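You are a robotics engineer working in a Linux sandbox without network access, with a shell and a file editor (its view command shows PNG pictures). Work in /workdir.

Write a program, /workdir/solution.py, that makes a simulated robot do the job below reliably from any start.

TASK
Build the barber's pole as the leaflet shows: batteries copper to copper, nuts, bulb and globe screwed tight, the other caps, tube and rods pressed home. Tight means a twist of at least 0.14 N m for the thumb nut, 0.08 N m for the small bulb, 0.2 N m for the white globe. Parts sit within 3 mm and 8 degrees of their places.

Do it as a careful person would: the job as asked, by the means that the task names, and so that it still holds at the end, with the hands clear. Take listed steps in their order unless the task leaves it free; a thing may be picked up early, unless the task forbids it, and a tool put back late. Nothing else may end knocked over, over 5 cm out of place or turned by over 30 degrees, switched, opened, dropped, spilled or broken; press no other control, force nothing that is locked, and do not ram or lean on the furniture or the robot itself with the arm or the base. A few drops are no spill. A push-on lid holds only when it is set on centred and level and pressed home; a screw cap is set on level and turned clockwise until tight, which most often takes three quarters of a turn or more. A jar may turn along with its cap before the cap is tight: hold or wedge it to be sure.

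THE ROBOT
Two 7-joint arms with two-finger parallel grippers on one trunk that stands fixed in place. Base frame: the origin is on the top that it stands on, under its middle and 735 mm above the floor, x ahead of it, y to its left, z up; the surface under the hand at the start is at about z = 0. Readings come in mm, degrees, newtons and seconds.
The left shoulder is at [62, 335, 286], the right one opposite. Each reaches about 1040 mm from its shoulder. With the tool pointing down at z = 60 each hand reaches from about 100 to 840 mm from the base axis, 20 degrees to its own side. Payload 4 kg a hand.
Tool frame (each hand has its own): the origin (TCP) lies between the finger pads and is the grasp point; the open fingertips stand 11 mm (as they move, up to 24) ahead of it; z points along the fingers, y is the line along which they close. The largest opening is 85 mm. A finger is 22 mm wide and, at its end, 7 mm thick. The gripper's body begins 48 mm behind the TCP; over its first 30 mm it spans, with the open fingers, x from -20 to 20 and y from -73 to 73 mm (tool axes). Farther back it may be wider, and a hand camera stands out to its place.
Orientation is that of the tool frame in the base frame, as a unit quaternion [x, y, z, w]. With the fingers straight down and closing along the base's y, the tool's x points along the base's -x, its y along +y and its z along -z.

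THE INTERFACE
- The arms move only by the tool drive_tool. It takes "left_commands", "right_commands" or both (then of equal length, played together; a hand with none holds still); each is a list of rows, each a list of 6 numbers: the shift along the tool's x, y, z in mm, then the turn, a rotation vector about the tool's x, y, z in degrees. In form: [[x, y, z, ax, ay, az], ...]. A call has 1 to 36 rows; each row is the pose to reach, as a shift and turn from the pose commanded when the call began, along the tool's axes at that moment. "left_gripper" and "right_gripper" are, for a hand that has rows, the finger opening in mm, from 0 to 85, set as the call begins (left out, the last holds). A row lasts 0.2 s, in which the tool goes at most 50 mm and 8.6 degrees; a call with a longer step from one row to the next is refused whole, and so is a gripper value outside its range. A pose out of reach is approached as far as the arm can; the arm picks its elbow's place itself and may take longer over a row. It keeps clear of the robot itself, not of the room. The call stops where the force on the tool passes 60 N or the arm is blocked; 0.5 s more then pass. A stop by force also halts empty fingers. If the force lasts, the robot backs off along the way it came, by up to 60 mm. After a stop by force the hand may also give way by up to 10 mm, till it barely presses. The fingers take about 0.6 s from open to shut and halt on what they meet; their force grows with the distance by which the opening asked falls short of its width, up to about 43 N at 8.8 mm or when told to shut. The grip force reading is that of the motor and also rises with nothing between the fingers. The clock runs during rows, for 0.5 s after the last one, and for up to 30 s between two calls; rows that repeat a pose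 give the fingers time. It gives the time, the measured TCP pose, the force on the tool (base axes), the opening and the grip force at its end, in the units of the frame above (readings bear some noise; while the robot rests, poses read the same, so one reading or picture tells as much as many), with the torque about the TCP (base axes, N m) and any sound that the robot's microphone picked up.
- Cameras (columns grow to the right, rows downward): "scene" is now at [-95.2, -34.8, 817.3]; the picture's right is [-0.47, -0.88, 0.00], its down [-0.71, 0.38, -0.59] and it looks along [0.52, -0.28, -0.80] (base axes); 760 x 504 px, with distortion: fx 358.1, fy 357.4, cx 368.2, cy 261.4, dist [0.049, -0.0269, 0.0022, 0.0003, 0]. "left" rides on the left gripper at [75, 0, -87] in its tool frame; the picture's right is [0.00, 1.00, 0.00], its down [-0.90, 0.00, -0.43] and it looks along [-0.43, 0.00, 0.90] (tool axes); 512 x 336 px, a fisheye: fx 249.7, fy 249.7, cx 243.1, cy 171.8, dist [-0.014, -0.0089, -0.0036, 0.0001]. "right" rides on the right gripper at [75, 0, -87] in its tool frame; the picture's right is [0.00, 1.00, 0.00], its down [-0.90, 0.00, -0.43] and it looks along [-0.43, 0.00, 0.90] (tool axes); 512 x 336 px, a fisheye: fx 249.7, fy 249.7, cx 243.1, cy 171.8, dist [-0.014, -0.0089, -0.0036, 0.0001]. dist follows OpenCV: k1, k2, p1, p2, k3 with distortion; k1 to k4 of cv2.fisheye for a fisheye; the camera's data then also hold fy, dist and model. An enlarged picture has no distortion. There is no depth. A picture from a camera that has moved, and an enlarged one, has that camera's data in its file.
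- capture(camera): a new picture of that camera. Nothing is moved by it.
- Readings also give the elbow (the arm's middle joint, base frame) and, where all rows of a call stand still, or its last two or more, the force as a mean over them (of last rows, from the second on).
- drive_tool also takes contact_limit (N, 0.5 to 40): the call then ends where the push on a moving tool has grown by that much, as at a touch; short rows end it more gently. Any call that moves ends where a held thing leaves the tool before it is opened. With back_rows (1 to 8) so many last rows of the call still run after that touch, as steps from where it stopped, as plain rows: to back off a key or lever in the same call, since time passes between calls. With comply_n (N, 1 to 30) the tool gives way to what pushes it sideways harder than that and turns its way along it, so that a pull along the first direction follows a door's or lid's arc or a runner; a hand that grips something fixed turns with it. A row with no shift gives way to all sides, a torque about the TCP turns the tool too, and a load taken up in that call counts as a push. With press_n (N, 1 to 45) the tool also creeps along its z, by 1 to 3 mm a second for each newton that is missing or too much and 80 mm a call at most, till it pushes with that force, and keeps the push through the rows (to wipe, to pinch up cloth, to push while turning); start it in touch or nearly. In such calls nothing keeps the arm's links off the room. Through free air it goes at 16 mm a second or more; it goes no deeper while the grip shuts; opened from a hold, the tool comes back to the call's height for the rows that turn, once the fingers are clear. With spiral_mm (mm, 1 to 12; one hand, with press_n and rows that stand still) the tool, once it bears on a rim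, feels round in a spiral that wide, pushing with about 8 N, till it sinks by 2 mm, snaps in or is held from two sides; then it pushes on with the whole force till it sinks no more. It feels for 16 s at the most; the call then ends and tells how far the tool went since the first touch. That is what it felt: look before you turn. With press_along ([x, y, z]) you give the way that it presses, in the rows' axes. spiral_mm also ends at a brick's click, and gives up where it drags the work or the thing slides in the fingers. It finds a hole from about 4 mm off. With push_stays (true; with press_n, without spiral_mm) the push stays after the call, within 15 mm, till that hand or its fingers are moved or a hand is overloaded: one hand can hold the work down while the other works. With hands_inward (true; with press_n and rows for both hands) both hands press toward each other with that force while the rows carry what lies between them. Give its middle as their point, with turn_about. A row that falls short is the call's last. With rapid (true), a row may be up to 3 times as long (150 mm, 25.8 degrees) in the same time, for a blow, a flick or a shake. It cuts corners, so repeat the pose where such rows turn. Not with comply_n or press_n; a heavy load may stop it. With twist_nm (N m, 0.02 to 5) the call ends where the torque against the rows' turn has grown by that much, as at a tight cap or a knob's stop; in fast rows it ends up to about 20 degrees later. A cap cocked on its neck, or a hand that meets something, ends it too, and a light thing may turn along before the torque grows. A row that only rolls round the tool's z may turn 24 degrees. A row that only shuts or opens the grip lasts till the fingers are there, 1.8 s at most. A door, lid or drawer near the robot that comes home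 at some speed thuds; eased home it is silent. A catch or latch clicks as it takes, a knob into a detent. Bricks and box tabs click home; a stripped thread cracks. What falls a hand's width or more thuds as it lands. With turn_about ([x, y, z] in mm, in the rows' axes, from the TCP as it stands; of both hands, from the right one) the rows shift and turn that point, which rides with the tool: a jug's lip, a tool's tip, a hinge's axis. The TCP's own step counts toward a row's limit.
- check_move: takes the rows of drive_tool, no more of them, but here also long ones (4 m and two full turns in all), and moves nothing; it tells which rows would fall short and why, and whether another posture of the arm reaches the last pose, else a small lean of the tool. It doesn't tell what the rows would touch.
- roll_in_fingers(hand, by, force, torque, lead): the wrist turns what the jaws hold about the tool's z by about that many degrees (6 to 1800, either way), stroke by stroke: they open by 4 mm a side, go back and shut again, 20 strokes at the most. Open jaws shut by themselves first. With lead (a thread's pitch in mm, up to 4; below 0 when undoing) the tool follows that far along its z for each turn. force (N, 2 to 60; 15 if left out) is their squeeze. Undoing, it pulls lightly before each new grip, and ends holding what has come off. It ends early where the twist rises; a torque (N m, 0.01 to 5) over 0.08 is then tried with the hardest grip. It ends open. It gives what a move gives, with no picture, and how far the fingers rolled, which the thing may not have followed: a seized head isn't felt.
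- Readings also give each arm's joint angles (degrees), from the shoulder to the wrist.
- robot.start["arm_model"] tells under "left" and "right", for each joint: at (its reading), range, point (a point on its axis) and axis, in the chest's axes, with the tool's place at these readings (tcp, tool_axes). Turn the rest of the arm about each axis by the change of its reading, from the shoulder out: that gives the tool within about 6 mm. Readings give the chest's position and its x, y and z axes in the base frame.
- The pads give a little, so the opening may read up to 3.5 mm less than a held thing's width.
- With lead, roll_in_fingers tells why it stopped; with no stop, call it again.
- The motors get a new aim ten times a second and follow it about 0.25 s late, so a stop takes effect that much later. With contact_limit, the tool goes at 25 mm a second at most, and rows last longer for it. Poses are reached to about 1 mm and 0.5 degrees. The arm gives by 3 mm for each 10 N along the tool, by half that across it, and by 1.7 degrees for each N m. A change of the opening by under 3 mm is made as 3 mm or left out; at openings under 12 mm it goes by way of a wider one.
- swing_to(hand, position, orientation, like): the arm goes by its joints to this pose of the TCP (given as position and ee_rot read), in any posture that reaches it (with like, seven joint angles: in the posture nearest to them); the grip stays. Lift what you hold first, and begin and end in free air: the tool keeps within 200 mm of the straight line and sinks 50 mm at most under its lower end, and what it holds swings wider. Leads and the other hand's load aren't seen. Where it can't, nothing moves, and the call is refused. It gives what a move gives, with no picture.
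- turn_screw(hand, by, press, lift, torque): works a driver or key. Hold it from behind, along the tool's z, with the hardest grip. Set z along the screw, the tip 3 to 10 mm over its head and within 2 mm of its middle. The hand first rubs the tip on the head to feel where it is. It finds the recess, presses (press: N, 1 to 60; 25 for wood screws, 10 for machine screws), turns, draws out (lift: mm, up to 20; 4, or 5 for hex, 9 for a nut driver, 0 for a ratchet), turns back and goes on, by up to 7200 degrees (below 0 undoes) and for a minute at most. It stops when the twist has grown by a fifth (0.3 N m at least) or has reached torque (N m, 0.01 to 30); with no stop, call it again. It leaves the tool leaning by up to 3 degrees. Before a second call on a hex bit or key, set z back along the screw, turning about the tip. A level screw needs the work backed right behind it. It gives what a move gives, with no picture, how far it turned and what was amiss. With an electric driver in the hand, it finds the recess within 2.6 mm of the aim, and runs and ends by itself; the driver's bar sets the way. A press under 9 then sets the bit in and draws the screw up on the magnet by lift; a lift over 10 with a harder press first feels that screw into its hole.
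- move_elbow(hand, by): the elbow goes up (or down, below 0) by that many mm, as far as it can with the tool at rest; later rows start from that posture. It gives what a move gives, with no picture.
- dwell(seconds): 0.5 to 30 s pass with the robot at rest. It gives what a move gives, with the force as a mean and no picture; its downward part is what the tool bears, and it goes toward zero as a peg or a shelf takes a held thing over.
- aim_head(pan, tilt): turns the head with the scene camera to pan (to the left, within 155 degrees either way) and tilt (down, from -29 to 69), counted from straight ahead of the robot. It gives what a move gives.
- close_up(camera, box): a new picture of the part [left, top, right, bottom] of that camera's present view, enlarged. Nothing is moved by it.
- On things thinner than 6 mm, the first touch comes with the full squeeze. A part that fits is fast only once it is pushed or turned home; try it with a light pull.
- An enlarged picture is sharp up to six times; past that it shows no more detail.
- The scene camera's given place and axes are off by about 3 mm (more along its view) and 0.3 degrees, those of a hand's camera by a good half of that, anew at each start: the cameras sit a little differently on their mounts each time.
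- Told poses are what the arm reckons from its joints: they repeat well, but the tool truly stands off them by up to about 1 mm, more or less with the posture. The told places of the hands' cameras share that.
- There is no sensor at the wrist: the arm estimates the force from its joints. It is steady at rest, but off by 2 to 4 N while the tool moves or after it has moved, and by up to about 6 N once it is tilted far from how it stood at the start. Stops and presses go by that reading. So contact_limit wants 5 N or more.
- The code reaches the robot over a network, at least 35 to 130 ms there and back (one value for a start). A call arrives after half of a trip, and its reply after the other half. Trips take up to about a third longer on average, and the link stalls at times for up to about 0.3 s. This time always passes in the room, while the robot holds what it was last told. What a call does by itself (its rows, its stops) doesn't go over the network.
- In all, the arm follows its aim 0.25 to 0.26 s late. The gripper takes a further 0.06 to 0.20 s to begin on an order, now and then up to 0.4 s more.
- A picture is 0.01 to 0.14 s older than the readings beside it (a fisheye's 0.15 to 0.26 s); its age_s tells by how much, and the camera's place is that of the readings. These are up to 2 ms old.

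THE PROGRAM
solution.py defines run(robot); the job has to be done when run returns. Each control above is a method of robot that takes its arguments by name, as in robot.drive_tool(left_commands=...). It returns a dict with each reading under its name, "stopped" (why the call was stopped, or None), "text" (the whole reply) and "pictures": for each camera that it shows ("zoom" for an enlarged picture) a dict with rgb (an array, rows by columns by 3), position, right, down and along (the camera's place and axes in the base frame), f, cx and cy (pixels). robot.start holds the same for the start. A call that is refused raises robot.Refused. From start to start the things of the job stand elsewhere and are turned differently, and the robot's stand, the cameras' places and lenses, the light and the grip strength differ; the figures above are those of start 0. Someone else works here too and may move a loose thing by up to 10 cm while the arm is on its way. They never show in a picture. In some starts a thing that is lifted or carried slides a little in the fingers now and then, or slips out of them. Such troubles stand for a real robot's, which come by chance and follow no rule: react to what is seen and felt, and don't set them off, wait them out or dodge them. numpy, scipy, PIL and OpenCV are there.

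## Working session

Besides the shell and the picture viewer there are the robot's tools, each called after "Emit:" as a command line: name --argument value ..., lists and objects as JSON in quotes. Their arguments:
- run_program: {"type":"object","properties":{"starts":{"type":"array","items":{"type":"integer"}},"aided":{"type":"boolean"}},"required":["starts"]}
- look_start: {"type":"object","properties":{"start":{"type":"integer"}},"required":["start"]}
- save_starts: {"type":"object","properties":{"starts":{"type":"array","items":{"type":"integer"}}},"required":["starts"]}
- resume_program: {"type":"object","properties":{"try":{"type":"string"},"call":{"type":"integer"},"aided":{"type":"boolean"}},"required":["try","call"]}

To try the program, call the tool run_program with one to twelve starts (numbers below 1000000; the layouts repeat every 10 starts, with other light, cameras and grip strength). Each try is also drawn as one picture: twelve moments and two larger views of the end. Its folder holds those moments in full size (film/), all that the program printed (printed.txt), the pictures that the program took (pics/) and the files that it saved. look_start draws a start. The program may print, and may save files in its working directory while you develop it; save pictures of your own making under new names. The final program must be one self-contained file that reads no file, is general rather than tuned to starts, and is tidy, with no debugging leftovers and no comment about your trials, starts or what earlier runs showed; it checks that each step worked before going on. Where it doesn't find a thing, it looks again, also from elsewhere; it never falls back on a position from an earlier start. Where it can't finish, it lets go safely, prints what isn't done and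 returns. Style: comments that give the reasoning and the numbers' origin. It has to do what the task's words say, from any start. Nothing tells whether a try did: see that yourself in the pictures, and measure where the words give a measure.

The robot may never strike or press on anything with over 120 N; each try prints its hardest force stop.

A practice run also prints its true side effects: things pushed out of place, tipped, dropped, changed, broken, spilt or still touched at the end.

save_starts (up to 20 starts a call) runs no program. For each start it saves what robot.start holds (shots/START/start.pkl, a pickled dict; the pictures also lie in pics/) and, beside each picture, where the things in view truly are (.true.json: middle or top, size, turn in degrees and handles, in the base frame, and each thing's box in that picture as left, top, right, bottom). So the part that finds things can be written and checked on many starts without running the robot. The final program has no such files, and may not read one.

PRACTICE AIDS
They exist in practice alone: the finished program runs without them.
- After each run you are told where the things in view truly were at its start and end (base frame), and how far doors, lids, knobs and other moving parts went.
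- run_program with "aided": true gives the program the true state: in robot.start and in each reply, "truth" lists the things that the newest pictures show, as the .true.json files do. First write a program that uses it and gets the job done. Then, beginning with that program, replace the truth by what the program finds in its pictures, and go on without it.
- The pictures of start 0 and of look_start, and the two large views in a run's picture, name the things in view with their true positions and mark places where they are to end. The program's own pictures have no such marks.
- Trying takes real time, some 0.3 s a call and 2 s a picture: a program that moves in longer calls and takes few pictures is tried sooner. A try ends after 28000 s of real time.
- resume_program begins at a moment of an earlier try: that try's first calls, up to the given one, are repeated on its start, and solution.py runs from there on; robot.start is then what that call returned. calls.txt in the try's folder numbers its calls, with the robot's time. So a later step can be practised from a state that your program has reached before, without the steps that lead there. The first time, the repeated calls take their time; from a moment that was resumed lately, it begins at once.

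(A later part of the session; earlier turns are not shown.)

```bash
cd /workdir; cat src/d_parts.py src/f_eyes.py src/z_run.py; cat dev/mk.sh x/full.py; cat dev/fake.py
```

```text
# ----------------------------------------------------------------------------- the kit
# Shapes were measured in enlarged pictures of the parts, to about 0.3 mm.

def band(inner, outer, z):
    """Points that cover a ring."""
    return np.array([(r * math.cos(a), r * math.sin(a), z) for r in np.linspace(inner, outer, 3)
                     for a in np.linspace(0, 2 * np.pi, 20, endpoint=False)])


def strip(x0, x1, y0, y1, z):
    return np.array([(x, y, z) for x in np.linspace(x0, x1, 8) for y in np.linspace(y0, y1, 4)])


class Part:
    """bodies: its shape, the main body first.  level: the height of its plainest outline from
    above.  patches: its colours.  period: the turn after which it looks the same (0: any).
    rest: how high it stands over the table as laid out, in the wooden rack given."""

    def __init__(self, name, bodies, level, patches, period=0, rest=0.0, rack=None, is_round=True):
        self.name, self.bodies, self.level, self.patches = name, bodies, level, patches
        self.period, self.rest, self.round = period, rest, is_round
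        self.rack = rack.surface(9) - [0, 0, rest] if rack else np.zeros((0, 3))
        self.kind, self.tilt, self.lie = self, 0.0, np.eye(4)
        points, directions = seen_edges(bodies[:1] if is_round else bodies, np.array([0, 0, 2000.0]), 1.5)
        near = (abs(points[:, 2] - level) < 14) & (abs(directions[:, 2]) < 0.5)
        self.outline = points[near], directions[near]
        self.radius = np.hypot(*points[:, :2].T).max()
        self.cloud = np.vstack([body.surface(9) for body in bodies])
        self.box = self.cloud.min(axis=0), self.cloud.max(axis=0)
        self.height = self.box[1][2]
        self.top = bodies           # what shows of it in the fingers
        self.room = 22 if self.height > 100 else 14     # left under it: a long part can slide that far and stay held
        rolls = len(bodies) == 1 and isinstance(bodies[0], Lathe) and not is_round
        self.slopes = ["ay"] if rolls else ["ax", "ay"] if self.height < 100 else []    # how it may lean on something


class Toppled(Part):
    """A part of that kind as it lies after a fall: spun about its axis, then tilted over toward x.
    Its frame is on the table, under the point of its axis that is middle from its bottom.  width:
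    its width there.  grip: where on its axis it is taken to be stood up, if not there.  ribbed:
    it shows lines along its axis, which tell its heading better than its squat outline."""

    def __init__(self, kind, tilt, middle, width, colour, spin=0, grip=None, period=360, ribbed=False):
        lie = turn(y=tilt) @ turn(z=spin) @ shift(z=-middle)
        cloud = carry(lie, kind.cloud)
        axis, top = -cloud[:, 2].min(), np.ptp(cloud[:, 2])
        lie = shift(z=axis) @ lie
        if tilt == 180:
            level, period, patch = top, 0, band(0.28 * width, 0.4 * width, top)
        else:
            level, patch = axis, strip(0.6 * cloud[:, 0].min(), 0.6 * cloud[:, 0].max(), -width / 4, width / 4, axis + 0.4 * width)
        super().__init__(kind.name, [body.moved(lie) for body in kind.bodies], level, [(colour, patch)], period, is_round=not period)
        self.kind, self.tilt, self.lie, self.width = kind, tilt, lie, width
        self.axis, self.grip = axis, carry(lie, [0, 0, grip or middle])
        self.reverse = shift(x=self.box[0][0] + self.box[1][0]) @ turn(z=180)       # end for end
        if ribbed:
            self.outline = np.vstack([self.outline[0], patch]), np.vstack([self.outline[1], np.tile([1, 0, 0], (len(patch), 1))])


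STUD_X, BAY_Y, SOCKET_XY, PIN_Y, SLOT_Y = 64.0, 42.0, 32.5, 64.0, -65.0
FLOOR_Z, DECK_Z = 12.0, 32.7        # the tops of the foot's plate and of the cover
CORNERS = [(x * SOCKET_XY, y * SOCKET_XY) for x, y in ((1, 1), (-1, 1), (-1, -1), (1, -1))]

FOOT = Part("iron foot", [Lathe([(0, 0), (88, 0), (88, 10), (86, FLOOR_Z), (0, FLOOR_Z)])]
            + [Lathe([(0, 12), (7, 12), (7, 42), (3, 42), (3, 57.5), (2, 59), (0, 59)], shift(x)) for x in (-STUD_X, STUD_X)]
            + [Block((x - 1.3, y - 7, 12), (x + 1.3, y + 7, 29.5)) for x in (-27, 27) for y in (-BAY_Y, BAY_Y)],
            12, [("dark", band(20, 80, 12))], period=180)
COVER = Part("red cover", [Lathe([(5.6, 30), (85, 0), (85, 28), (84, 31), (81, DECK_Z), (26, DECK_Z), (26, 46),
                                  (23, 46), (23, DECK_Z), (5.6, DECK_Z)])]
             + [post(8.3, DECK_Z, 42, x, y, bore=5.2) for x, y in CORNERS]
             + [post(3.8, DECK_Z - 0.1, DECK_Z + 0.1, x) for x in (-STUD_X, STUD_X)] + [post(2.1, DECK_Z, 42, 0, PIN_Y)]
             + [Block((-21.5, SLOT_Y + y - 1.15, DECK_Z), (21.5, SLOT_Y + y + 1.15, 42)) for y in (-5, 5)]
             + [Block((x - 1.5, SLOT_Y - 3.1, DECK_Z), (x + 1.5, SLOT_Y + 3.1, 42)) for x in (-20.2, 20.2)],
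             DECK_Z, [("red", band(56, 78, DECK_Z))], period=360)
BATTERY = Part("battery", [Lathe([(0, -25), (12, -25), (12.9, -24), (12.9, 8.5), (13, 8.5), (13, 22.5), (12, 23.5), (3, 23.5), (3, 25), (0, 25)], shift(z=13) @ turn(y=90))], 13,
               [("blue", strip(-20, 4, -9, 9, 20)), ("copper", strip(12, 21, -9, 9, 20))], period=360,
               rest=6, rack=Block((-34, -23, 0), (34, 23, 9)), is_round=False)
MOTOR = Part("motor", [Lathe([(0, 12), (16.5, 12), (16.5, 21.5), (16, 22), (5, 22), (5, 24), (3, 24), (3, 46.5), (2, 48), (0, 48)]),
                       Block((-19.8, -16.8, 0.6), (19.8, 16.8, 11.4))],
             22, [("grey", band(7, 14, 22))], period=180)
NUT = Part("thumb nut", [post(10.5, 0, 14, bore=3.4)], 14, [("brass gleam", band(5.5, 8.5, 14)), ("hole", band(0, 0.8, 14))])
KNOB = Part("switch cap", [Lathe([(0, 0), (9.5, 0), (9.5, 15), (8.6, 16), (0, 16)])], 15, [("dark", band(0, 7, 16)), ("wood", band(17, 19, 0))])
DISC = Part("drive disc", [Lathe([(0, 0), (21.5, 0), (21.5, 4), (18.6, 4), (18.6, 8), (16.6, 10), (8, 10), (8, 29), (7.3, 30), (0, 30)])], 4,
            [("dark", band(3, 16, 12))])
DRUM = Part("striped drum", [post(21.2, 0, 140, bore=19)], 140, [("white", band(19.7, 20.3, 140))])
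TUBE = Part("clear tube", [post(29.4, 0, 160, bore=26.7)], 160, [("glass", band(27.8, 28.7, 160))])
ROD = Part("guard rod", [Lathe([(0, 0), (5, 0), (5, 160), (3.5, 160), (3.5, 169), (1.5, 172), (0, 172)])], 160,
           [("steel", band(1, 4, 163)), ("wood", band(10, 13, 160))], rest=6, rack=post(45, 0, 32))
ROD.top = [Lathe([(0, 150), (5, 150), *ROD.bodies[0].profile[2:]])]
TUBE.top = [post(29.4, 110, 160, bore=26.7)]        # lower down, its wall bends the view
PLATE = Part("blue top plate", [Lathe([(0, 0), (26.5, 0), (26.5, 7), (56, 7), (56, 10.5), (55, 12), (25.5, 12), (25.5, 23.5), (18.3, 23.5), (18.3, 32.3),
                                       (13.5, 32.3), (13.5, 12), (0, 12)])]
             + [post(4.3, 11.9, 12.1, x, y) for x, y in CORNERS], 12, [("blue", band(32, 52, 12))], period=90)
HOLDER = Part("lamp holder", [Lathe([(0, 0), (13, 0), (13, 20.7), (12.8, 21), (13, 21.3), (13, 32), (12.4, 32.8), (7.1, 32.8), (7.1, 21.5), (0, 21.5)])],
              32, [("white", band(8.5, 11.5, 33))])
BULB = Part("bulb", [Lathe([(0, 0), (3.7, 0), (6.5, 3), (6.5, 13.3), (7.5, 13.3), (11.5, 20.5), (11.5, 35), (10.3, 37.7), (4, 43.8), (0, 43.8)])], 33,
            [("yellow", band(1, 9, 40))], rest=3, rack=post(19, 0, 16))
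GLOBE = Part("white globe", [Lathe([(0, 0), (22.7, 0)] + [(30.1 * math.cos(a), 31 + 30.1 * math.sin(a)) for a in np.radians(np.arange(-41, 86, 14))]
                                   + [(3, 61.1), (3, 67.5), (2.1, 69), (0, 69)])], 31, [("white", band(10, 22, 52))])
FINIAL = Part("brass finial", [Lathe([(0, 0), (7, 0), (7, 7.5), (5, 10.5), (8.9, 15), (8.9, 19.5), (1, 27.8), (0, 27.8)])], 19,
              [("brass", band(1, 7, 22))])
SIGN = Part("sign", [Block((inset - 29.7, -2.5 - inset / 50, 10 + inset), (29.7 - inset, 2.5 + inset / 50, 40 - inset))
                     for inset in (0, 0.9, 2.6)] + [Block((-18, -2.4, 0), (18, 2.4, 10))],      # the board, its red border, the tab
            40, [("white", strip(-26, 26, -0.8, 0.8, 40)), ("wood", band(38, 42, 20))],
            period=180, rest=5.5, rack=Block((-30, -20, 0), (30, 20, 16)), is_round=False)
SIGN.top = SIGN.bodies[:3]

KIT = {FOOT: 1, BATTERY: 2, MOTOR: 1, COVER: 1, NUT: 2, KNOB: 1, DISC: 1, DRUM: 1, TUBE: 1, ROD: 4,
       PLATE: 1, HOLDER: 1, BULB: 1, GLOBE: 1, FINIAL: 1, SIGN: 1}

# The ways in which parts come to rest.  The drum and the tube are stood up by their upper ends,
# where their walls miss the palm.
TOPPLED = [
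    Toppled(MOTOR, 90, 11, 39.6, "grey", spin=90), Toppled(MOTOR, 108, 11, 33.4, "grey"),
    Toppled(NUT, 90, 7, 20.7, "brass gleam", period=180, ribbed=True), Toppled(NUT, 180, 7, 20.7, "brass gleam"),
    Toppled(KNOB, 90, 8, 19.3, "dark", period=180, ribbed=True), Toppled(KNOB, 180, 8, 19.3, "dark"),
    Toppled(DISC, 118, 3, 43, "dark"),
    Toppled(DRUM, 90, 70, 42, "red white blue", grip=115, period=180),
    Toppled(TUBE, 90, 80, 58.8, "glass wood", grip=135, period=180), Toppled(TUBE, 180, 140, 58.8, "glass wood"),
    Toppled(ROD, 90, 84, 10, "steel"),
    Toppled(HOLDER, 90, 16, 26, "white"), Toppled(HOLDER, 180, 16, 26, "white"),
    Toppled(BULB, 90, 26, 23, "yellow"),
    Toppled(FINIAL, 83, 15, 17.8, "brass"),
    Toppled(SIGN, 90, 23, 60, "white", spin=90),
]
UPSIDE_DOWN = {part.kind: part for part in TOPPLED if part.tilt == 180}


class Hold:
    """How a part is taken.  tips: the height on the part down to which the fingertips go.
    width: the part's width there.  yaws: the tool's yaws on the part (None: any).  squeeze:
    by how much the fingers are told to shut past the width (None: all the way).  aside: how
    far from the middle of the pads it lies.  along: where on the part's x axis."""

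    def __init__(self, tips, width, yaws=None, squeeze=None, spare=14.0, aside=0.0, along=0.0):
        self.tips, self.width, self.yaws, self.squeeze, self.aside, self.along = tips, width, yaws, squeeze, aside, along
        self.shut = 0.0 if squeeze is None else width - squeeze
        self.open = width + spare


HOLDS = {
    BATTERY: Hold(5, 25.8, (0, 180), spare=10),         # the other battery lies 26 mm off
    MOTOR: Hold(13, 33, (90, 270)),                     # the fingers stay clear of the batteries
    COVER: Hold(DECK_Z + 2, 52, (0, 90, 180, 270)),     # by its ring, between the sockets
    NUT: Hold(2.5, 20.5),
    KNOB: Hold(3, 19.5),
    DISC: Hold(14, 16),                                 # the fingertips stay over the cover's ring
    DRUM: Hold(108, 42, squeeze=4),                     # card
    TUBE: Hold(128, 58.8),
    ROD: Hold(133, 10, spare=10, aside=-4),             # aside, as the fingers pass close by the tube
    PLATE: Hold(14, 51, (0, 90, 180, 270)),             # by its lower boss, between the rods' tips
    HOLDER: Hold(23, 26),                               # the rest of it goes into the plate
    BULB: Hold(19, 23),
    GLOBE: Hold(19, 60, spare=16),
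    FINIAL: Hold(7, 17.8),
    SIGN: Hold(20, 60, (90, 270), spare=12),
}
HOLDS.update({part: Hold(max(part.axis - 9, 1), part.width, None if part.round else (0, 180), HOLDS[part.kind].squeeze)
              for part in TOPPLED})


def holds_of(part):
    """The usual hold, and others for a part that has rolled up to something: a long one nearer
    to its ends, a short one end to end."""
    hold, (low, high) = HOLDS[part], (corner[0] for corner in part.box)
    if part.round or not (part.tilt or part is BATTERY):
        return [hold]
    if high - low > 100:
        return [hold] + [Hold(hold.tips, hold.width, hold.yaws, hold.squeeze, along=share * high) for share in (0.35, -0.35, 0.65, -0.65)]
    return [hold, Hold(hold.tips, high - low, (90, 270), spare=10, along=(low + high) / 2)]


PUSH_FITS = KNOB, DISC, TUBE, ROD, PLATE, HOLDER, FINIAL


class Seat:
    """Where a part goes: at place on its support.  rim: how high over its place it stands if it
    misses.  clear: how high it has to be brought in.  rests: how high it stands before it is
    pressed or turned.  thread: its pitch, the turns that it takes, and the twist in N m to which
    it is tightened.  marks: what the place is found by, if not by the support's own shape."""

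    def __init__(self, part, support, place, rim, clear=0.0, rests=0.0, thread=None, marks=None):
        self.part, self.support, self.place, self.thread = part, support, place, thread
        self.rim, self.clear, self.marks = rim, max(rim, clear), marks
        self.on_top = support in (PLATE, HOLDER, GLOBE)
        self.feels = part in (BATTERY, MOTOR, COVER, NUT, KNOB, DISC)
        self.rests = rests or (thread[0] * thread[1] if thread else 1.0 if part in PUSH_FITS else 0.0)


CAGE = [post(29.4, DECK_Z + 150, DECK_Z + 160, bore=26.7)] + [
    Lathe(ROD.bodies[0].profile, shift(x, y, DECK_Z)) for x, y in CORNERS]

# The leaflet's steps.  The bay at +y has its copper contact at +x, and so has a battery its copper end.
SEATS = [
    *(Seat(BATTERY, FOOT, turn(z=yaw) @ shift(0, BAY_Y, FLOOR_Z), 18) for yaw in (180, 0)),
    Seat(MOTOR, FOOT, shift(z=FLOOR_Z), 7),
    Seat(COVER, FOOT, shift(z=13.3), 17, clear=47, marks=FOOT.bodies[1:3]),
    *(Seat(NUT, FOOT, shift(x, 0, 46), 13, thread=(1.0, 6.05, 0.2), marks=[stud])
      for x, stud in zip((-STUD_X, STUD_X), FOOT.bodies[1:3])),
    Seat(KNOB, COVER, shift(0, PIN_Y, DECK_Z), 10, marks=COVER.bodies[7:8]),
    Seat(DISC, MOTOR, shift(z=39), 9, marks=MOTOR.bodies[:1]),
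    Seat(DRUM, DISC, shift(z=4), 6, clear=26, marks=DISC.bodies),
    Seat(TUBE, COVER, shift(z=DECK_Z), 14, clear=150),
    *(Seat(ROD, COVER, shift(x, y, DECK_Z), 10) for x, y in CORNERS),
    Seat(PLATE, COVER, shift(z=DECK_Z + 153), 12, clear=19, marks=CAGE),
    Seat(HOLDER, PLATE, shift(z=12), 21, rests=13),
    Seat(BULB, HOLDER, shift(z=20.5), 13, thread=(2.5, 3.0, 0.13), marks=HOLDER.bodies),
    Seat(GLOBE, PLATE, shift(z=24), 9, clear=55, thread=(3.0, 2.0, 0.28)),
    Seat(FINIAL, GLOBE, shift(z=61), 8, marks=GLOBE.bodies),
    Seat(SIGN, COVER, shift(0, SLOT_Y, DECK_Z), 10),
]

class Eyes:
    """The right hand's camera."""

    def __init__(self, arm):
        self.arm = arm
        self.lens = arm.robot.start["pictures"]["right"]
        self.mount = CAMERA     # its pose in the tool's frame
        self.offsets = []

    def picture(self, point, half):
        """An enlargement that shows half mm to either side of the point."""
        x, y, z = carry(inv(self.arm.pose @ CAMERA), point)
        # The fisheye's pixels go by the angle from its axis; its distortion is too small to matter here.
        aside = math.hypot(x, y) + 1e-9
        u, v = np.array([self.lens["cx"], self.lens["cy"]]) + self.lens["f"] * math.atan2(aside, z) / aside * np.array([x, y])
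        w = max(self.lens["f"] * math.atan2(half, math.hypot(aside, z)), 30)
        rows, columns = self.lens["rgb"].shape[:2]
        u, v = np.clip(u, w / 2, columns - w / 2), np.clip(v, w / 2, rows - w / 2)
        box = [max(u - w, 0), max(v - w, 0), min(u + w, columns - 1), min(v + w, rows - 1)]
        reply = self.arm.robot.close_up(camera="right", box=[int(round(edge)) for edge in box])
        if reply.get('heard'): log('   HEARD in a picture', reply['heard'], '#%d' % self.arm.robot.n)
        picture = reply["pictures"]["zoom"]
        return View(picture, self.tool_at(picture), self.mount, self.arm.opening)

    def tool_at(self, picture):
        """The tool's pose at a picture.  The camera's told axes have a digit more than the tool's,
        but stand off them by a fixed turn in the base frame, which no error of its mount can stand
        for: the mean over all pictures takes that out."""
        tool = self.arm.pose
        axes = np.c_[picture["right"], picture["down"], picture["along"]] @ CAMERA[:3, :3].T
        self.offsets.append(Rotation.from_matrix(axes @ tool[:3, :3].T).as_rotvec(degrees=True))
        tool[:3, :3] = turn(*(self.offsets[-1] - np.mean(self.offsets, axis=0)))[:3, :3] @ tool[:3, :3]
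        return tool


def run(robot):
    builder, todo = Builder(robot), list(SEATS)
    try:
        builder.get_ready()
        while todo:
            builder.step(todo[0])
            todo.pop(0)
    except Trouble as trouble:
        print(f"Given up: {trouble}.  Not in place: {', '.join(seat.part.name for seat in todo)}.")
    else:
        print("A part has popped, and may not be pressed home." if builder.loose() > 0 else "The pole is built.")
    builder.withdraw()
#!/bin/bash
# mk.sh experiment.py  -> solution.py
cd /workdir; cat src/[a-y]_*.py dev/xlib.py $1 > solution.py; python -m py_compile solution.py && wc -l solution.py
def run(robot):
    b=Builder(Counted(robot))
    b.get_ready()
    finish(b,0)
from S import *
import S
G=vars(S)
LOGS=[]
def log(*a): LOGS.append(' '.join(map(str,a)))
def rep(*a): pass
def tru(*a): return ''
def snd(*a): return ""
G.update(jl=rep,top=rep,lt=rep,zoomtruth=rep,snd=snd,log=log,rep=rep,tru=tru,NAMES={p:p.name for p in KIT})
PARTS={p.name:p for p in KIT}
class Fake:
    class Refused(Exception): pass
    def __init__(s,layout):
        s.start=pickle.load(open(f'/workdir/shots/{layout}/start.pkl','rb')); s.now=dict(s.start); s.n=0
        s.T=shift(*s.now['right_position']); s.T[:3,:3]=Rotation.from_quat(s.now['right_ee_rot']).as_matrix(); s.L=shift(*s.now['left_position']); s.L[:3,:3]=Rotation.from_quat(s.now['left_ee_rot']).as_matrix(); s.w=85; s.t=0; s.b=None; s.worst={}; s.label=''; s.high=0
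    def reply(s,**k):
        s.n+=1; s.now=dict(s.now,left_position=s.L[:3,3].tolist(),left_ee_rot=Rotation.from_matrix(s.L[:3,:3]).as_quat().tolist(),right_ft_torque=[0,0,0.5*(s.w in (23,60))],right_position=s.T[:3,3].tolist(),right_ee_rot=Rotation.from_matrix(s.T[:3,:3]).as_quat().tolist(),right_grip_width=s.w,stopped=None,clock=s.t,heard='',text=''); s.now.update(k); return s.now
    def drive_tool(s,right_commands=None,left_commands=None,right_gripper=None,**k):
        if right_commands is None:
            T0=s.L; last=np.eye(4); assert len(left_commands)<=36
            for r in left_commands:
                M=moving(*r); d=inv(last)@M; last=M
                assert np.linalg.norm(d[:3,3])<=50.01 and np.linalg.norm(rotvec(d))<=8.61,d
                s.t+=.2
            s.L=T0@M; s.t+=.5
            return s.reply(left_grip_width=max(k.get('left_gripper',s.now['left_grip_width']),4.8))
        assert len(right_commands)<=36
        if right_gripper is not None:
            s.w=right_gripper
            for t in s.b.things:
                if t.part in HOLDS:
                    h=HOLDS[t.part]; pose=s.T@t.held if t.held is not None else t.pose
                    if np.linalg.norm(carry(pose,[0,0,h.tips])-carry(s.T,[0,0,tip_reach(h.width)]))<12: s.w=max(s.w,h.width)
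        last=np.eye(4); T0=s.T
        for r in right_commands:
            M=moving(*r); d=inv(last)@M; rv=rotvec(d); last=M
            assert np.linalg.norm(d[:3,3])<=50.01,d
            assert np.linalg.norm(rv)<=8.61 or (np.linalg.norm(rv[:2])<.1 and abs(rv[2])<=24),rv
            s.T=T0@M; s.t+=0.2 if 'contact_limit' not in k else max(.2,np.linalg.norm(d[:3,3])/25)
            if not reachable(s.T,0) and s.label and not 145<=abs(wrist_roll(s.T))<150: s.worst[s.label+' unreach']=1; log('    UNREACH',s.T[:3,3].round(),'roll %.0f'%wrist_roll(s.T),'span %.0f'%np.linalg.norm(carry(s.T,[0,0,-WRIST_BACK])-SHOULDER))
            if np.linalg.norm(d[:3,3])>9 and s.b.things and not os.environ.get('FAST'):
                near=[t for t in s.b.things if t.held is None and apart(t.pose,s.T)<12 and not t.built]
                P=s.b.obstacles(*near); P=P[P[:,2]>33] if s.b.carried and s.b.carried.part is ROD else P; g=s.b.gap([s.T],s.w,P); s.worst[s.label]=min(s.worst.get(s.label,99),g)
                if g<4.5: log('    TIGHT %.1f'%g,s.T[:3,3].round(),'w %.0f'%s.w,bool(s.b.carried),[t.part.name for t in s.b.things if t.held is None and t not in near and s.b.gap([s.T],s.w,carry(t.pose,t.part.cloud))<4.5])
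        s.t+=0.5
        return s.reply(heard='snap' if 'press_n' in k else '')
    def swing_to(s,hand,position,orientation,like):
        T=shift(*position); T[:3,:3]=Rotation.from_quat(orientation).as_matrix(); setattr(s,'T' if hand=='right' else 'L',T); return s.reply()
    def move_elbow(s,**k): return s.reply()
    def roll_in_fingers(s,**k): s.t+=8; return s.reply(stopped='the twist at the wrist rose to the torque asked for',**{'fingers rolled':5})
class V:
    def __init__(s,eye): s.eye=eye
def play(layout,lay):
    G.update(fit=lambda v,b,p,**k:(p,.9),fit_mount=lambda v,b,p:(CAMERA,p))
    Eyes.picture=lambda s,p,h:V((s.arm.pose@CAMERA)[:3,3])
    def search(v,part,centre,radius,rest,count=4):
        return [(0.9,upright(x,y,part.rest,w)) for n,x,y,w in lay if n==part.name and math.hypot(x-centre[0],y-centre[1])<radius]
    G['search']=search
    Arm.lift_elbow=lambda s: None
    r=Fake(layout); b=Builder(r); r.b=b; b.get_ready()
    for k,seat in enumerate(SEATS):
        r.label='%d'%k; b.step(seat)
    b.arm.pops+=12; r.label='mend'; b.mend()
    return r
if __name__=='__main__':
    L=json.load(open('layouts.json'))
    for l in sys.argv[1:]:
        t=time.time(); LOGS.clear()
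        try:
            r=play(int(l),L[l]); print(l,'cpu %.0f sim %.0f calls %d'%(time.time()-t,r.t,r.n),{k:round(v) for k,v in r.worst.items() if v<9})
        except Trouble as x: print(l,'TROUBLE',x)
        print('   ',' | '.join(s.strip() for s in LOGS if s.startswith((' rolls',' steady')) or (s.startswith(' plan') and (' lean 0' not in s or int(s.split()[1])>45))))
        open(f'/tmp/fake{l}.log','w').write('\n'.join(LOGS))
```

```bash
cd /workdir; cat src/h_find.py; cat dev/strip.py
```

```text
# ----------------------------------------------------------------------------- finding things

def nearest(pose, part, yaw):
    """Of the poses in which the part looks as it does in this one, that nearest to the yaw."""
    return pose @ turn(z=yaw - yaw_of(pose) - wrap(yaw - yaw_of(pose), part.period)) if part.period else pose


class Finder(Mover):
    """Finds the parts with the right hand's camera."""

    # Two arcs round the shoulder (radius, bearing, the tool's lean) cover all that the arm reaches
    # of the table: from 540 mm up, a picture shows 270 mm to either side.
    SURVEY = [(560, bearing, 25.5) for bearing in (-20, 5, 30, 55, 80)] + [(325, bearing, 12) for bearing in (80, 45, 10)]

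    def __init__(self, robot):
        super().__init__(robot)
        self.eyes = Eyes(self.arm)
        self.hull, self.spots = None, []        # the outline of the kit, and places that are sure to be on the table

    def survey_pose(self, radius, azimuth, lean):
        return camera_at(np.r_[SHOULDER[:2], 0] + carry(turn(z=azimuth), [radius, 0, 540]), azimuth + 180, lean)

    def survey(self, turned):
        views = []
        for radius, azimuth, lean in self.SURVEY:
            self.travel(self.survey_pose(radius, azimuth + turned, lean), grip=85)
            views.append(self.eyes.picture(carry(self.arm.pose @ CAMERA, [0, 0, 500]), 266))
        return views

    def standing(self, part, pose):
        """The known things that would be in the way of this part."""
        return [thing for thing in self.things if apart(pose, thing.pose) < 0.75 * (part.radius + thing.part.radius)]

    def sightings(self, views, guesses):
        """(score, part, pose) for pairs of a part and the height that it stands at, best first.
        What a second picture bears out counts for more."""
        found = []
        for part, rest in guesses:
            seen = [(score, pose, view) for view in views for score, pose in
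                    search(view, part, view.eye[:2], 0.6 * (view.eye[2] - part.level - rest) + 10, rest, KIT[part.kind] + 2)]
            for score, pose, view in seen:
                second = max((s for s, other, where in seen if where is not view and apart(pose, other) < 7), default=0)
                found.append((score + 0.4 * second, part, pose))
        return sorted((entry for entry in found if entry[0] > 0.3), key=lambda entry: -entry[0])

    def take_stock(self):
        """Finds the whole kit, in up to three rounds from different places."""
        wanted = [part for part, count in KIT.items() for _ in range(count)]
        for turned in (0, 12, -7):
            for _, part, pose in self.sightings(self.survey(turned), {(part, part.rest) for part in wanted}):
                if part in wanted and not self.standing(part, pose):
                    wanted.remove(part)
                    self.things.append(Thing(part, pose))
                    log('stock %.2f' % _, part.name, pose[:2, 3].round(), round(yaw_of(pose)))
            if not wanted:
                return
        raise Trouble("not found: " + ", ".join(part.name for part in wanted))

    def map_table(self, foot):
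        """The racks stay where their parts were found.  The kit is laid out along the table, all
        between its parts is table, and the leaflet leans on an easel behind the cover and the batteries."""
        places = np.float32([thing.pose[:2, 3] for thing in self.things])
        x, y = np.linalg.svd(places - places.mean(axis=0))[2][0]
        table = upright(*foot.pose[:2, 3], 0, math.degrees(math.atan2(y, x)) + 180 * (y > 0))
        front = min([-130] + [(inv(table) @ thing.pose)[1, 3] - thing.part.radius - 25
                              for thing in self.things if thing.part in (COVER, BATTERY)])
        easel = [(x, front - back, z) for x in range(45, 600, 20) for back in range(0, 160, 10) for z in range(int(1.6 * back), -1, -20)
                 if x < 50 or z > 1.6 * back - 20]
        self.fixed = np.vstack([OWN_BODY, carry(table, easel)] + [carry(thing.pose, thing.part.rack) for thing in self.things])
        self.hull = cv2.convexHull(places)
        self.spots = [spot for spot in carry(table, [(x, y, 0) for x in range(-450, 451, 30) for y in range(-240, 241, 30)])
                      if self.outside(spot) < -25]

    def outside(self, point):
        """How far the point lies outside the kit as it was laid out."""
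        return -cv2.pointPolygonTest(self.hull, point[:2].tolist(), True)

    def hover(self, point, distance, yaw, slant=0.0):
        """Takes the camera over the point, at about this distance and yaw: straight over it, or
        drawn back by that share of the distance."""
        grip = 50 if self.arm.opening < 30 and not self.carried else None       # shut fingers block the view
        points = self.obstacles()
        options = sorted(itertools.product(range(0, 240, 30), (0, 12, -12, 25), range(-180, 180, 15)),
                         key=lambda option: option[0] + 2 * abs(option[1]) + abs(option[2]) * (0.5 + 3 * slant))
        for higher, lean, turned in options:
            pose = camera_at(point + carry(turn(z=yaw + turned), [-slant, 0, 1]) * (distance + higher), yaw + turned, lean)
            if reachable(pose) and self.gap([pose], grip or self.arm.opening, points) > 20:
                return self.travel(pose, grip=grip)
        raise Trouble("the camera cannot get over a place")

    def screens(self, frame, *but):
        """The bodies of what is built or carried, in the given frame.  The tube hides nothing."""
        return [body.moved(inv(frame) @ thing.pose) for thing in self.things
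                if (thing.built or thing.held is not None) and thing.part is not TUBE and thing not in but
                for body in thing.part.bodies]

    def locate(self, thing, yaw):
        """Measures a thing that stands within 18 mm of where it was."""
        part, point = thing.part, carry(thing.pose, [0, 0, thing.part.level])
        self.hover(point, 175 + part.radius, yaw)
        found = search(self.eyes.picture(point, part.radius + 22), part, point[:2], 18, thing.pose[2, 3])
        log(' close look', part.name, [(round(s, 2), T[:2, 3].round(1).tolist(), round(yaw_of(T), 1)) for s, T in found[:2]])
        if not found or found[0][0] < 0.35:
            raise Trouble(f"{thing} is not where it was")
        thing.pose = nearest(found[0][1], part, yaw_of(thing.pose))

    def floors(self, point, beyond):
        """The heights of the table, and of the flat tops that come this near to the point."""
        return [0.0] + [thing.pose[2, 3] + thing.part.level for thing in self.things
                        if thing.part in (FOOT, COVER, PLATE) and not thing.astray
                        and np.linalg.norm(thing.pose[:2, 3] - point[:2]) < thing.part.radius + beyond]

    def guesses(self, thing, point, beyond):
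        """How and how high a thing that has gone astray may rest near the point."""
        lies = [part for part in TOPPLED if part.kind is thing.kind and part.tilt < 180]
        return list(itertools.product([thing.kind] + lies, self.floors(point, beyond))) + [
            (thing.kind, home[2, 3]) for home in thing.homes if home[2, 3] and np.linalg.norm(home[:2, 3] - point[:2]) < 25]

    def places(self, thing):
        """Where to look for a thing: where it was, then round there, then all over the table.  Near
        places come first, and those far outside the kit last: the table's edge looks like a rod."""
        def doubt(sighting):
            score, _, pose = sighting
            return apart(pose, tried[0]) / 2000 + max(self.outside(pose[:3, 3]) - 40, 0) / 125 - score

        tried, was = [thing.pose], thing.pose[:3, 3]
        yield was
        for turned in (None, 0, 12):
            if turned is None:
                point = np.r_[was[:2], max(self.floors(was, 0)) / 2]
                self.hover(point, 400, tilt_and_yaw(self.arm.aim)[1])
                seen = self.sightings([self.eyes.picture(point, 210)], self.guesses(thing, was, 120))
            else:
                seen = self.sightings(self.survey(turned), self.guesses(thing, was, -math.inf))
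            log(' seen', [(round(s, 2), p.tilt, *np.int32(T[:3, 3]).tolist()) for s, p, T in seen[:6]])
            enough = len(tried) + 4
            for _, part, pose in sorted(seen, key=doubt):
                if len(tried) < enough and self.may_be(thing, part, pose) and all(apart(pose, T) > 18 for T in tried):
                    tried.append(pose)
                    yield pose[:3, 3]

    def others_at(self, thing, part, pose):
        """The other things that are known to stand just there."""
        middle = carry(pose, [0, 0, part.level])
        return [other for other in self.things if other is not thing and other.part.radius < 35
                and apart(pose, other.pose) < other.part.radius + 3 and abs(carry(other.pose, [0, 0, other.part.level])[2] - middle[2]) < 40]

    def may_be(self, thing, part, pose):
        """Whether the place is free, or else has a thing that may have been taken for this one:
        from afar, a nut and the finial look much alike."""
        return all(not thing.fallen and {thing.kind, other.kind} == {NUT, FINIAL} and not other.built
                   for other in self.others_at(thing, part, pose))

    def examine(self, thing, point):
        """Looks for the thing near the point from above, and then from one side, which tells how
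        high it lies and how it slopes.  Returns the best account as (score, part, pose)."""
        guesses = self.guesses(thing, point, 15)
        self.hover(np.r_[point[:2], max(part.level + rest for part, rest in guesses)], 175 + thing.kind.radius, tilt_and_yaw(self.arm.aim)[1])
        eye = (self.arm.pose @ CAMERA)[2, 3]
        above = self.eyes.picture(np.r_[point[:2], 0], max((part.radius + 28) * eye / (eye - part.level - rest) for part, rest in guesses))
        found = sorted(((score, part, pose) for part, rest in guesses for score, pose in search(above, part, point[:2], 25, rest, 2)
                        if score > 0.2 and self.may_be(thing, part, pose)), key=lambda entry: -entry[0])[:4]
        log(' above', '#%d' % self.arm.robot.n, [(round(s, 2), p.tilt, *np.int32(T[:3, 3]).tolist(), round(yaw_of(T))) for s, p, T in found])
        if not found:
            return 0.0, None, None
        _, part, pose = found[0]
        across = [tilt_and_yaw(self.arm.aim)[1]] if part.round else [yaw_of(pose) + side for side in (-90, 90)]
        middle = carry(pose, [0, 0, part.level])
        self.hover(middle, 150 + part.radius, min(across, key=lambda yaw: abs(wrist_roll(upright(*middle, yaw) @ DOWN))), slant=0.5)
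        aside, accounts = self.eyes.picture(middle, part.radius + 25), []
        for _, part, pose in found:
            score, pose = weigh(above, aside, part, pose, self.screens(pose, thing))
            accounts.append((score, part, pose))
        log(' aside', [(round(s, 2), p.tilt, *T[:3, 3].round(1).tolist(), round(math.degrees(math.asin(T[2, 0])))) for s, p, T in accounts], tru(self.arm, rep.name, pose))
        score, part, pose = max(accounts, key=lambda entry: entry[0])
        if part.tilt and part.kind is ROD:
            log(' ends', [round(float(shoulder_shows((above, aside), part, T)), 3) for T in (pose, pose @ part.reverse)])
            pose = max(pose, pose @ part.reverse, key=lambda way: shoulder_shows((above, aside), part, way))
        return score, part, pose

    def find(self, thing):
        """Finds a thing that has been moved or has fallen, however it lies."""
        best = 0.0, None, None
        for point in self.places(thing):
            with contextlib.suppress(Trouble):      # a place may be out of the camera's reach
                best = max(best, self.examine(thing, point), key=lambda entry: entry[0])
            if best[0] > 0.4:       # less is taken only for want of anything better
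                break
        score, part, pose = best
        if score < 0.24:
            raise Trouble(f"{thing} is nowhere to be seen")
        for other in self.others_at(thing, part, pose):
            other.pose = thing.pose
        # Where both ends look alike: the foot stays near where it came down.
        x, y, _ = (pose - thing.pose)[:3, 3]
        heading = math.degrees(math.atan2(y, x)) if part.tilt and not thing.part.tilt else yaw_of(thing.pose)
        thing.part, thing.pose = part, nearest(pose, part, heading)

    def calibrate(self, foot):
        """The camera sits some 2 mm and 0.2 degrees off its place on the hand, and the fits are
        tighter than that.  Looks from all round the foot show the error, two heights tell a shift
        from a tilt, and with the camera instead of the tool over the foot a turn shows too."""
        ahead = bearing(foot.pose @ DOWN) + 170
        try:
            self.locate(foot, ahead - 120)
        except Trouble:
            self.find(foot)
        middle, points, views = carry(foot.pose, [0, 0, FLOOR_Z]), self.obstacles(), []
        for yaw, height, aside in ((-120, 120, 75), (-120, 120, 0), (-120, 240, 0), (-40, 120, 75), (0, 120, 0),
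                                   (0, 240, 0), (40, 120, 75), (120, 120, 75), (120, 120, 0), (120, 240, 0)):
            pose = upright(*middle, ahead + yaw) @ shift(aside, 0, height) @ DOWN
            while self.gap([pose], self.arm.opening, points) < 20:
                pose = shift(z=15) @ pose
            self.travel(pose)
            views.append(self.eyes.picture(middle, 110))
        self.eyes.mount, foot.pose = fit_mount(views, FOOT.bodies, foot.pose)
        log('mount', (inv(CAMERA)@self.eyes.mount)[:3, 3].round(2), rotvec(inv(CAMERA)@self.eyes.mount).round(2), foot.pose[:2, 3].round(2), round(yaw_of(foot.pose), 2))

    def base_of(self, seat):
        """The largest part of the work that shows from over the seat."""
        return (self.built(seat.support) if seat.support is COVER else self.built(PLATE) or self.built(COVER) or self.built(FOOT))[0]

    def sight(self, seat, yaw):
        """Measures the work from straight over the seat, as each step may nudge it: first the whole
        of it by its largest part, then the seat by its own marks.  Returns the seat's pose."""
        support, base = self.built(seat.support)[0], self.base_of(seat)
        top = max(thing.pose[2, 3] + thing.part.height for thing in self.built())
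        for attempt in range(3):
            point = carry(support.pose @ seat.place, [0, 0, seat.rim])
            self.hover(point, max(190, top + 130 - point[2]) + 40 * attempt, yaw + 30 * attempt)
            eye, middle = (self.arm.pose @ CAMERA)[2, 3], carry(base.pose, [0, 0, base.part.level])
            view = self.eyes.picture(middle, max(base.part.radius + 12, 0.36 * (eye - middle[2]) * (seat.part is PLATE)))
            pose, score = fit(view, base.part.bodies, base.pose, screens=self.screens(base.pose, base), x=5, y=5, az=4)
            log(' sight %.2f' % score, (pose - base.pose)[:2, 3].round(1), '%.1f' % wrap(yaw_of(pose) - yaw_of(base.pose)))
            if score < 0.16:
                pose = self.find_work(base, yaw)
            change = pose @ inv(base.pose)
            for thing in self.built():
                thing.pose = change @ thing.pose
            if score < 0.16:
                continue
            if not seat.marks:
                return support.pose @ seat.place
            screens = [] if seat.part is PLATE else self.screens(support.pose, support)
            at = support.pose @ seat.place
            pose, score = fit(view, seat.marks, support.pose, frame=at, screens=screens, x=3, y=3,
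                              **({"az": 3} if seat.part in (COVER, PLATE) else {}))
            log(' marks %.2f' % score, (pose @ seat.place - at)[:2, 3].round(1), '%.1f' % wrap(yaw_of(pose) - yaw_of(at)))
            if score > 0.25:
                return pose @ seat.place
        raise Trouble(f"the place of the {seat.part.name} does not show")

    def find_work(self, base, yaw):
        """The pose of the work's largest part, if someone has pushed the work aside."""
        point = carry(base.pose, [0, 0, base.part.level])
        self.hover(point, 400, yaw)
        found = search(self.eyes.picture(point, 200), base.part, point[:2], 130, base.pose[2, 3])
        log(' find work', [(round(s, 2), T[:2, 3].round(1).tolist(), round(yaw_of(T), 1)) for s, T in found[:2]])
        return nearest(found[0][1], base.part, yaw_of(base.pose)) if found and found[0][0] > 0.2 else base.pose
"""src/*.py -> the tidy program (no logging)"""
import ast,glob,re,sys
text=''.join(open(f).read() for f in sorted(glob.glob('/workdir/src/[a-z]_*.py')))
DEV=r'(log|rep|jl|lt|top)\('
lines=[l for l in text.split('\n') if not re.match(r'\s*(if .*: )?'+DEV,l) and not l.strip().startswith('rep.name')]
text='\n'.join(lines)
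text=re.sub(r'\n{4,}','\n\n\n',text)
text=re.sub(r'([^\n])\n\n?(class |def |# -----)',lambda m: m.group(0) if False else m.group(1)+'\n\n\n'+m.group(2),text)
text=re.sub(r'(\n# -{20,}[^\n]*(?:\n#[^\n]*)*)\n\n\n(class |def )',r'\1\n\n\2',text)
tree=ast.parse(text)
names={n.id for n in ast.walk(tree) if isinstance(n,ast.Name)}
for bad in ('log','rep','tru','snd','jl','lt','NAMES','open','pickle'):
    assert bad not in names,bad
assert 'robot.n' not in text.replace('robot.n'+'ow','') and 'truth' not in text
# unused names
loads={n.id for n in ast.walk(tree) if isinstance(n,ast.Name) and isinstance(n.ctx,ast.Load)}|{n.attr for n in ast.walk(tree) if isinstance(n,ast.Attribute) and isinstance(n.ctx,ast.Load)}
for n in ast.walk(tree):
    if isinstance(n,(ast.FunctionDef,ast.ClassDef)) and n.name not in loads and not n.name.startswith('__') and n.name!='run': print('unused def',n.name)
    if isinstance(n,ast.Attribute) and isinstance(n.ctx,ast.Store) and n.attr not in loads: print('unused attr',n.attr)
    if isinstance(n,ast.Import):
        for a in n.names:
            if (a.asname or a.name) not in loads: print('unused import',a.name)
    if isinstance(n,ast.FunctionDef):
        used={m.id for m in ast.walk(n) if isinstance(m,ast.Name) and isinstance(m.ctx,ast.Load)}
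        made={m.id for m in ast.walk(n) if isinstance(m,ast.Name) and isinstance(m.ctx,ast.Store)}|{a.arg for a in n.args.args}
        for v in made-used-{'_','self'}: print('unused local',n.name,v)
for n in tree.body:
    if isinstance(n,ast.Assign):
        for m in ast.walk(n.targets[0]):
            if isinstance(m,ast.Name) and isinstance(m.ctx,ast.Store) and m.id not in loads: print('unused global',m.id)
out=sys.argv[1] if len(sys.argv)>1 else '/workdir/tidy.py'
open(out,'w').write(text.rstrip('\n')+'\n'); print(out,text.count('\n'),'lines; longest',max(map(len,lines)))
```

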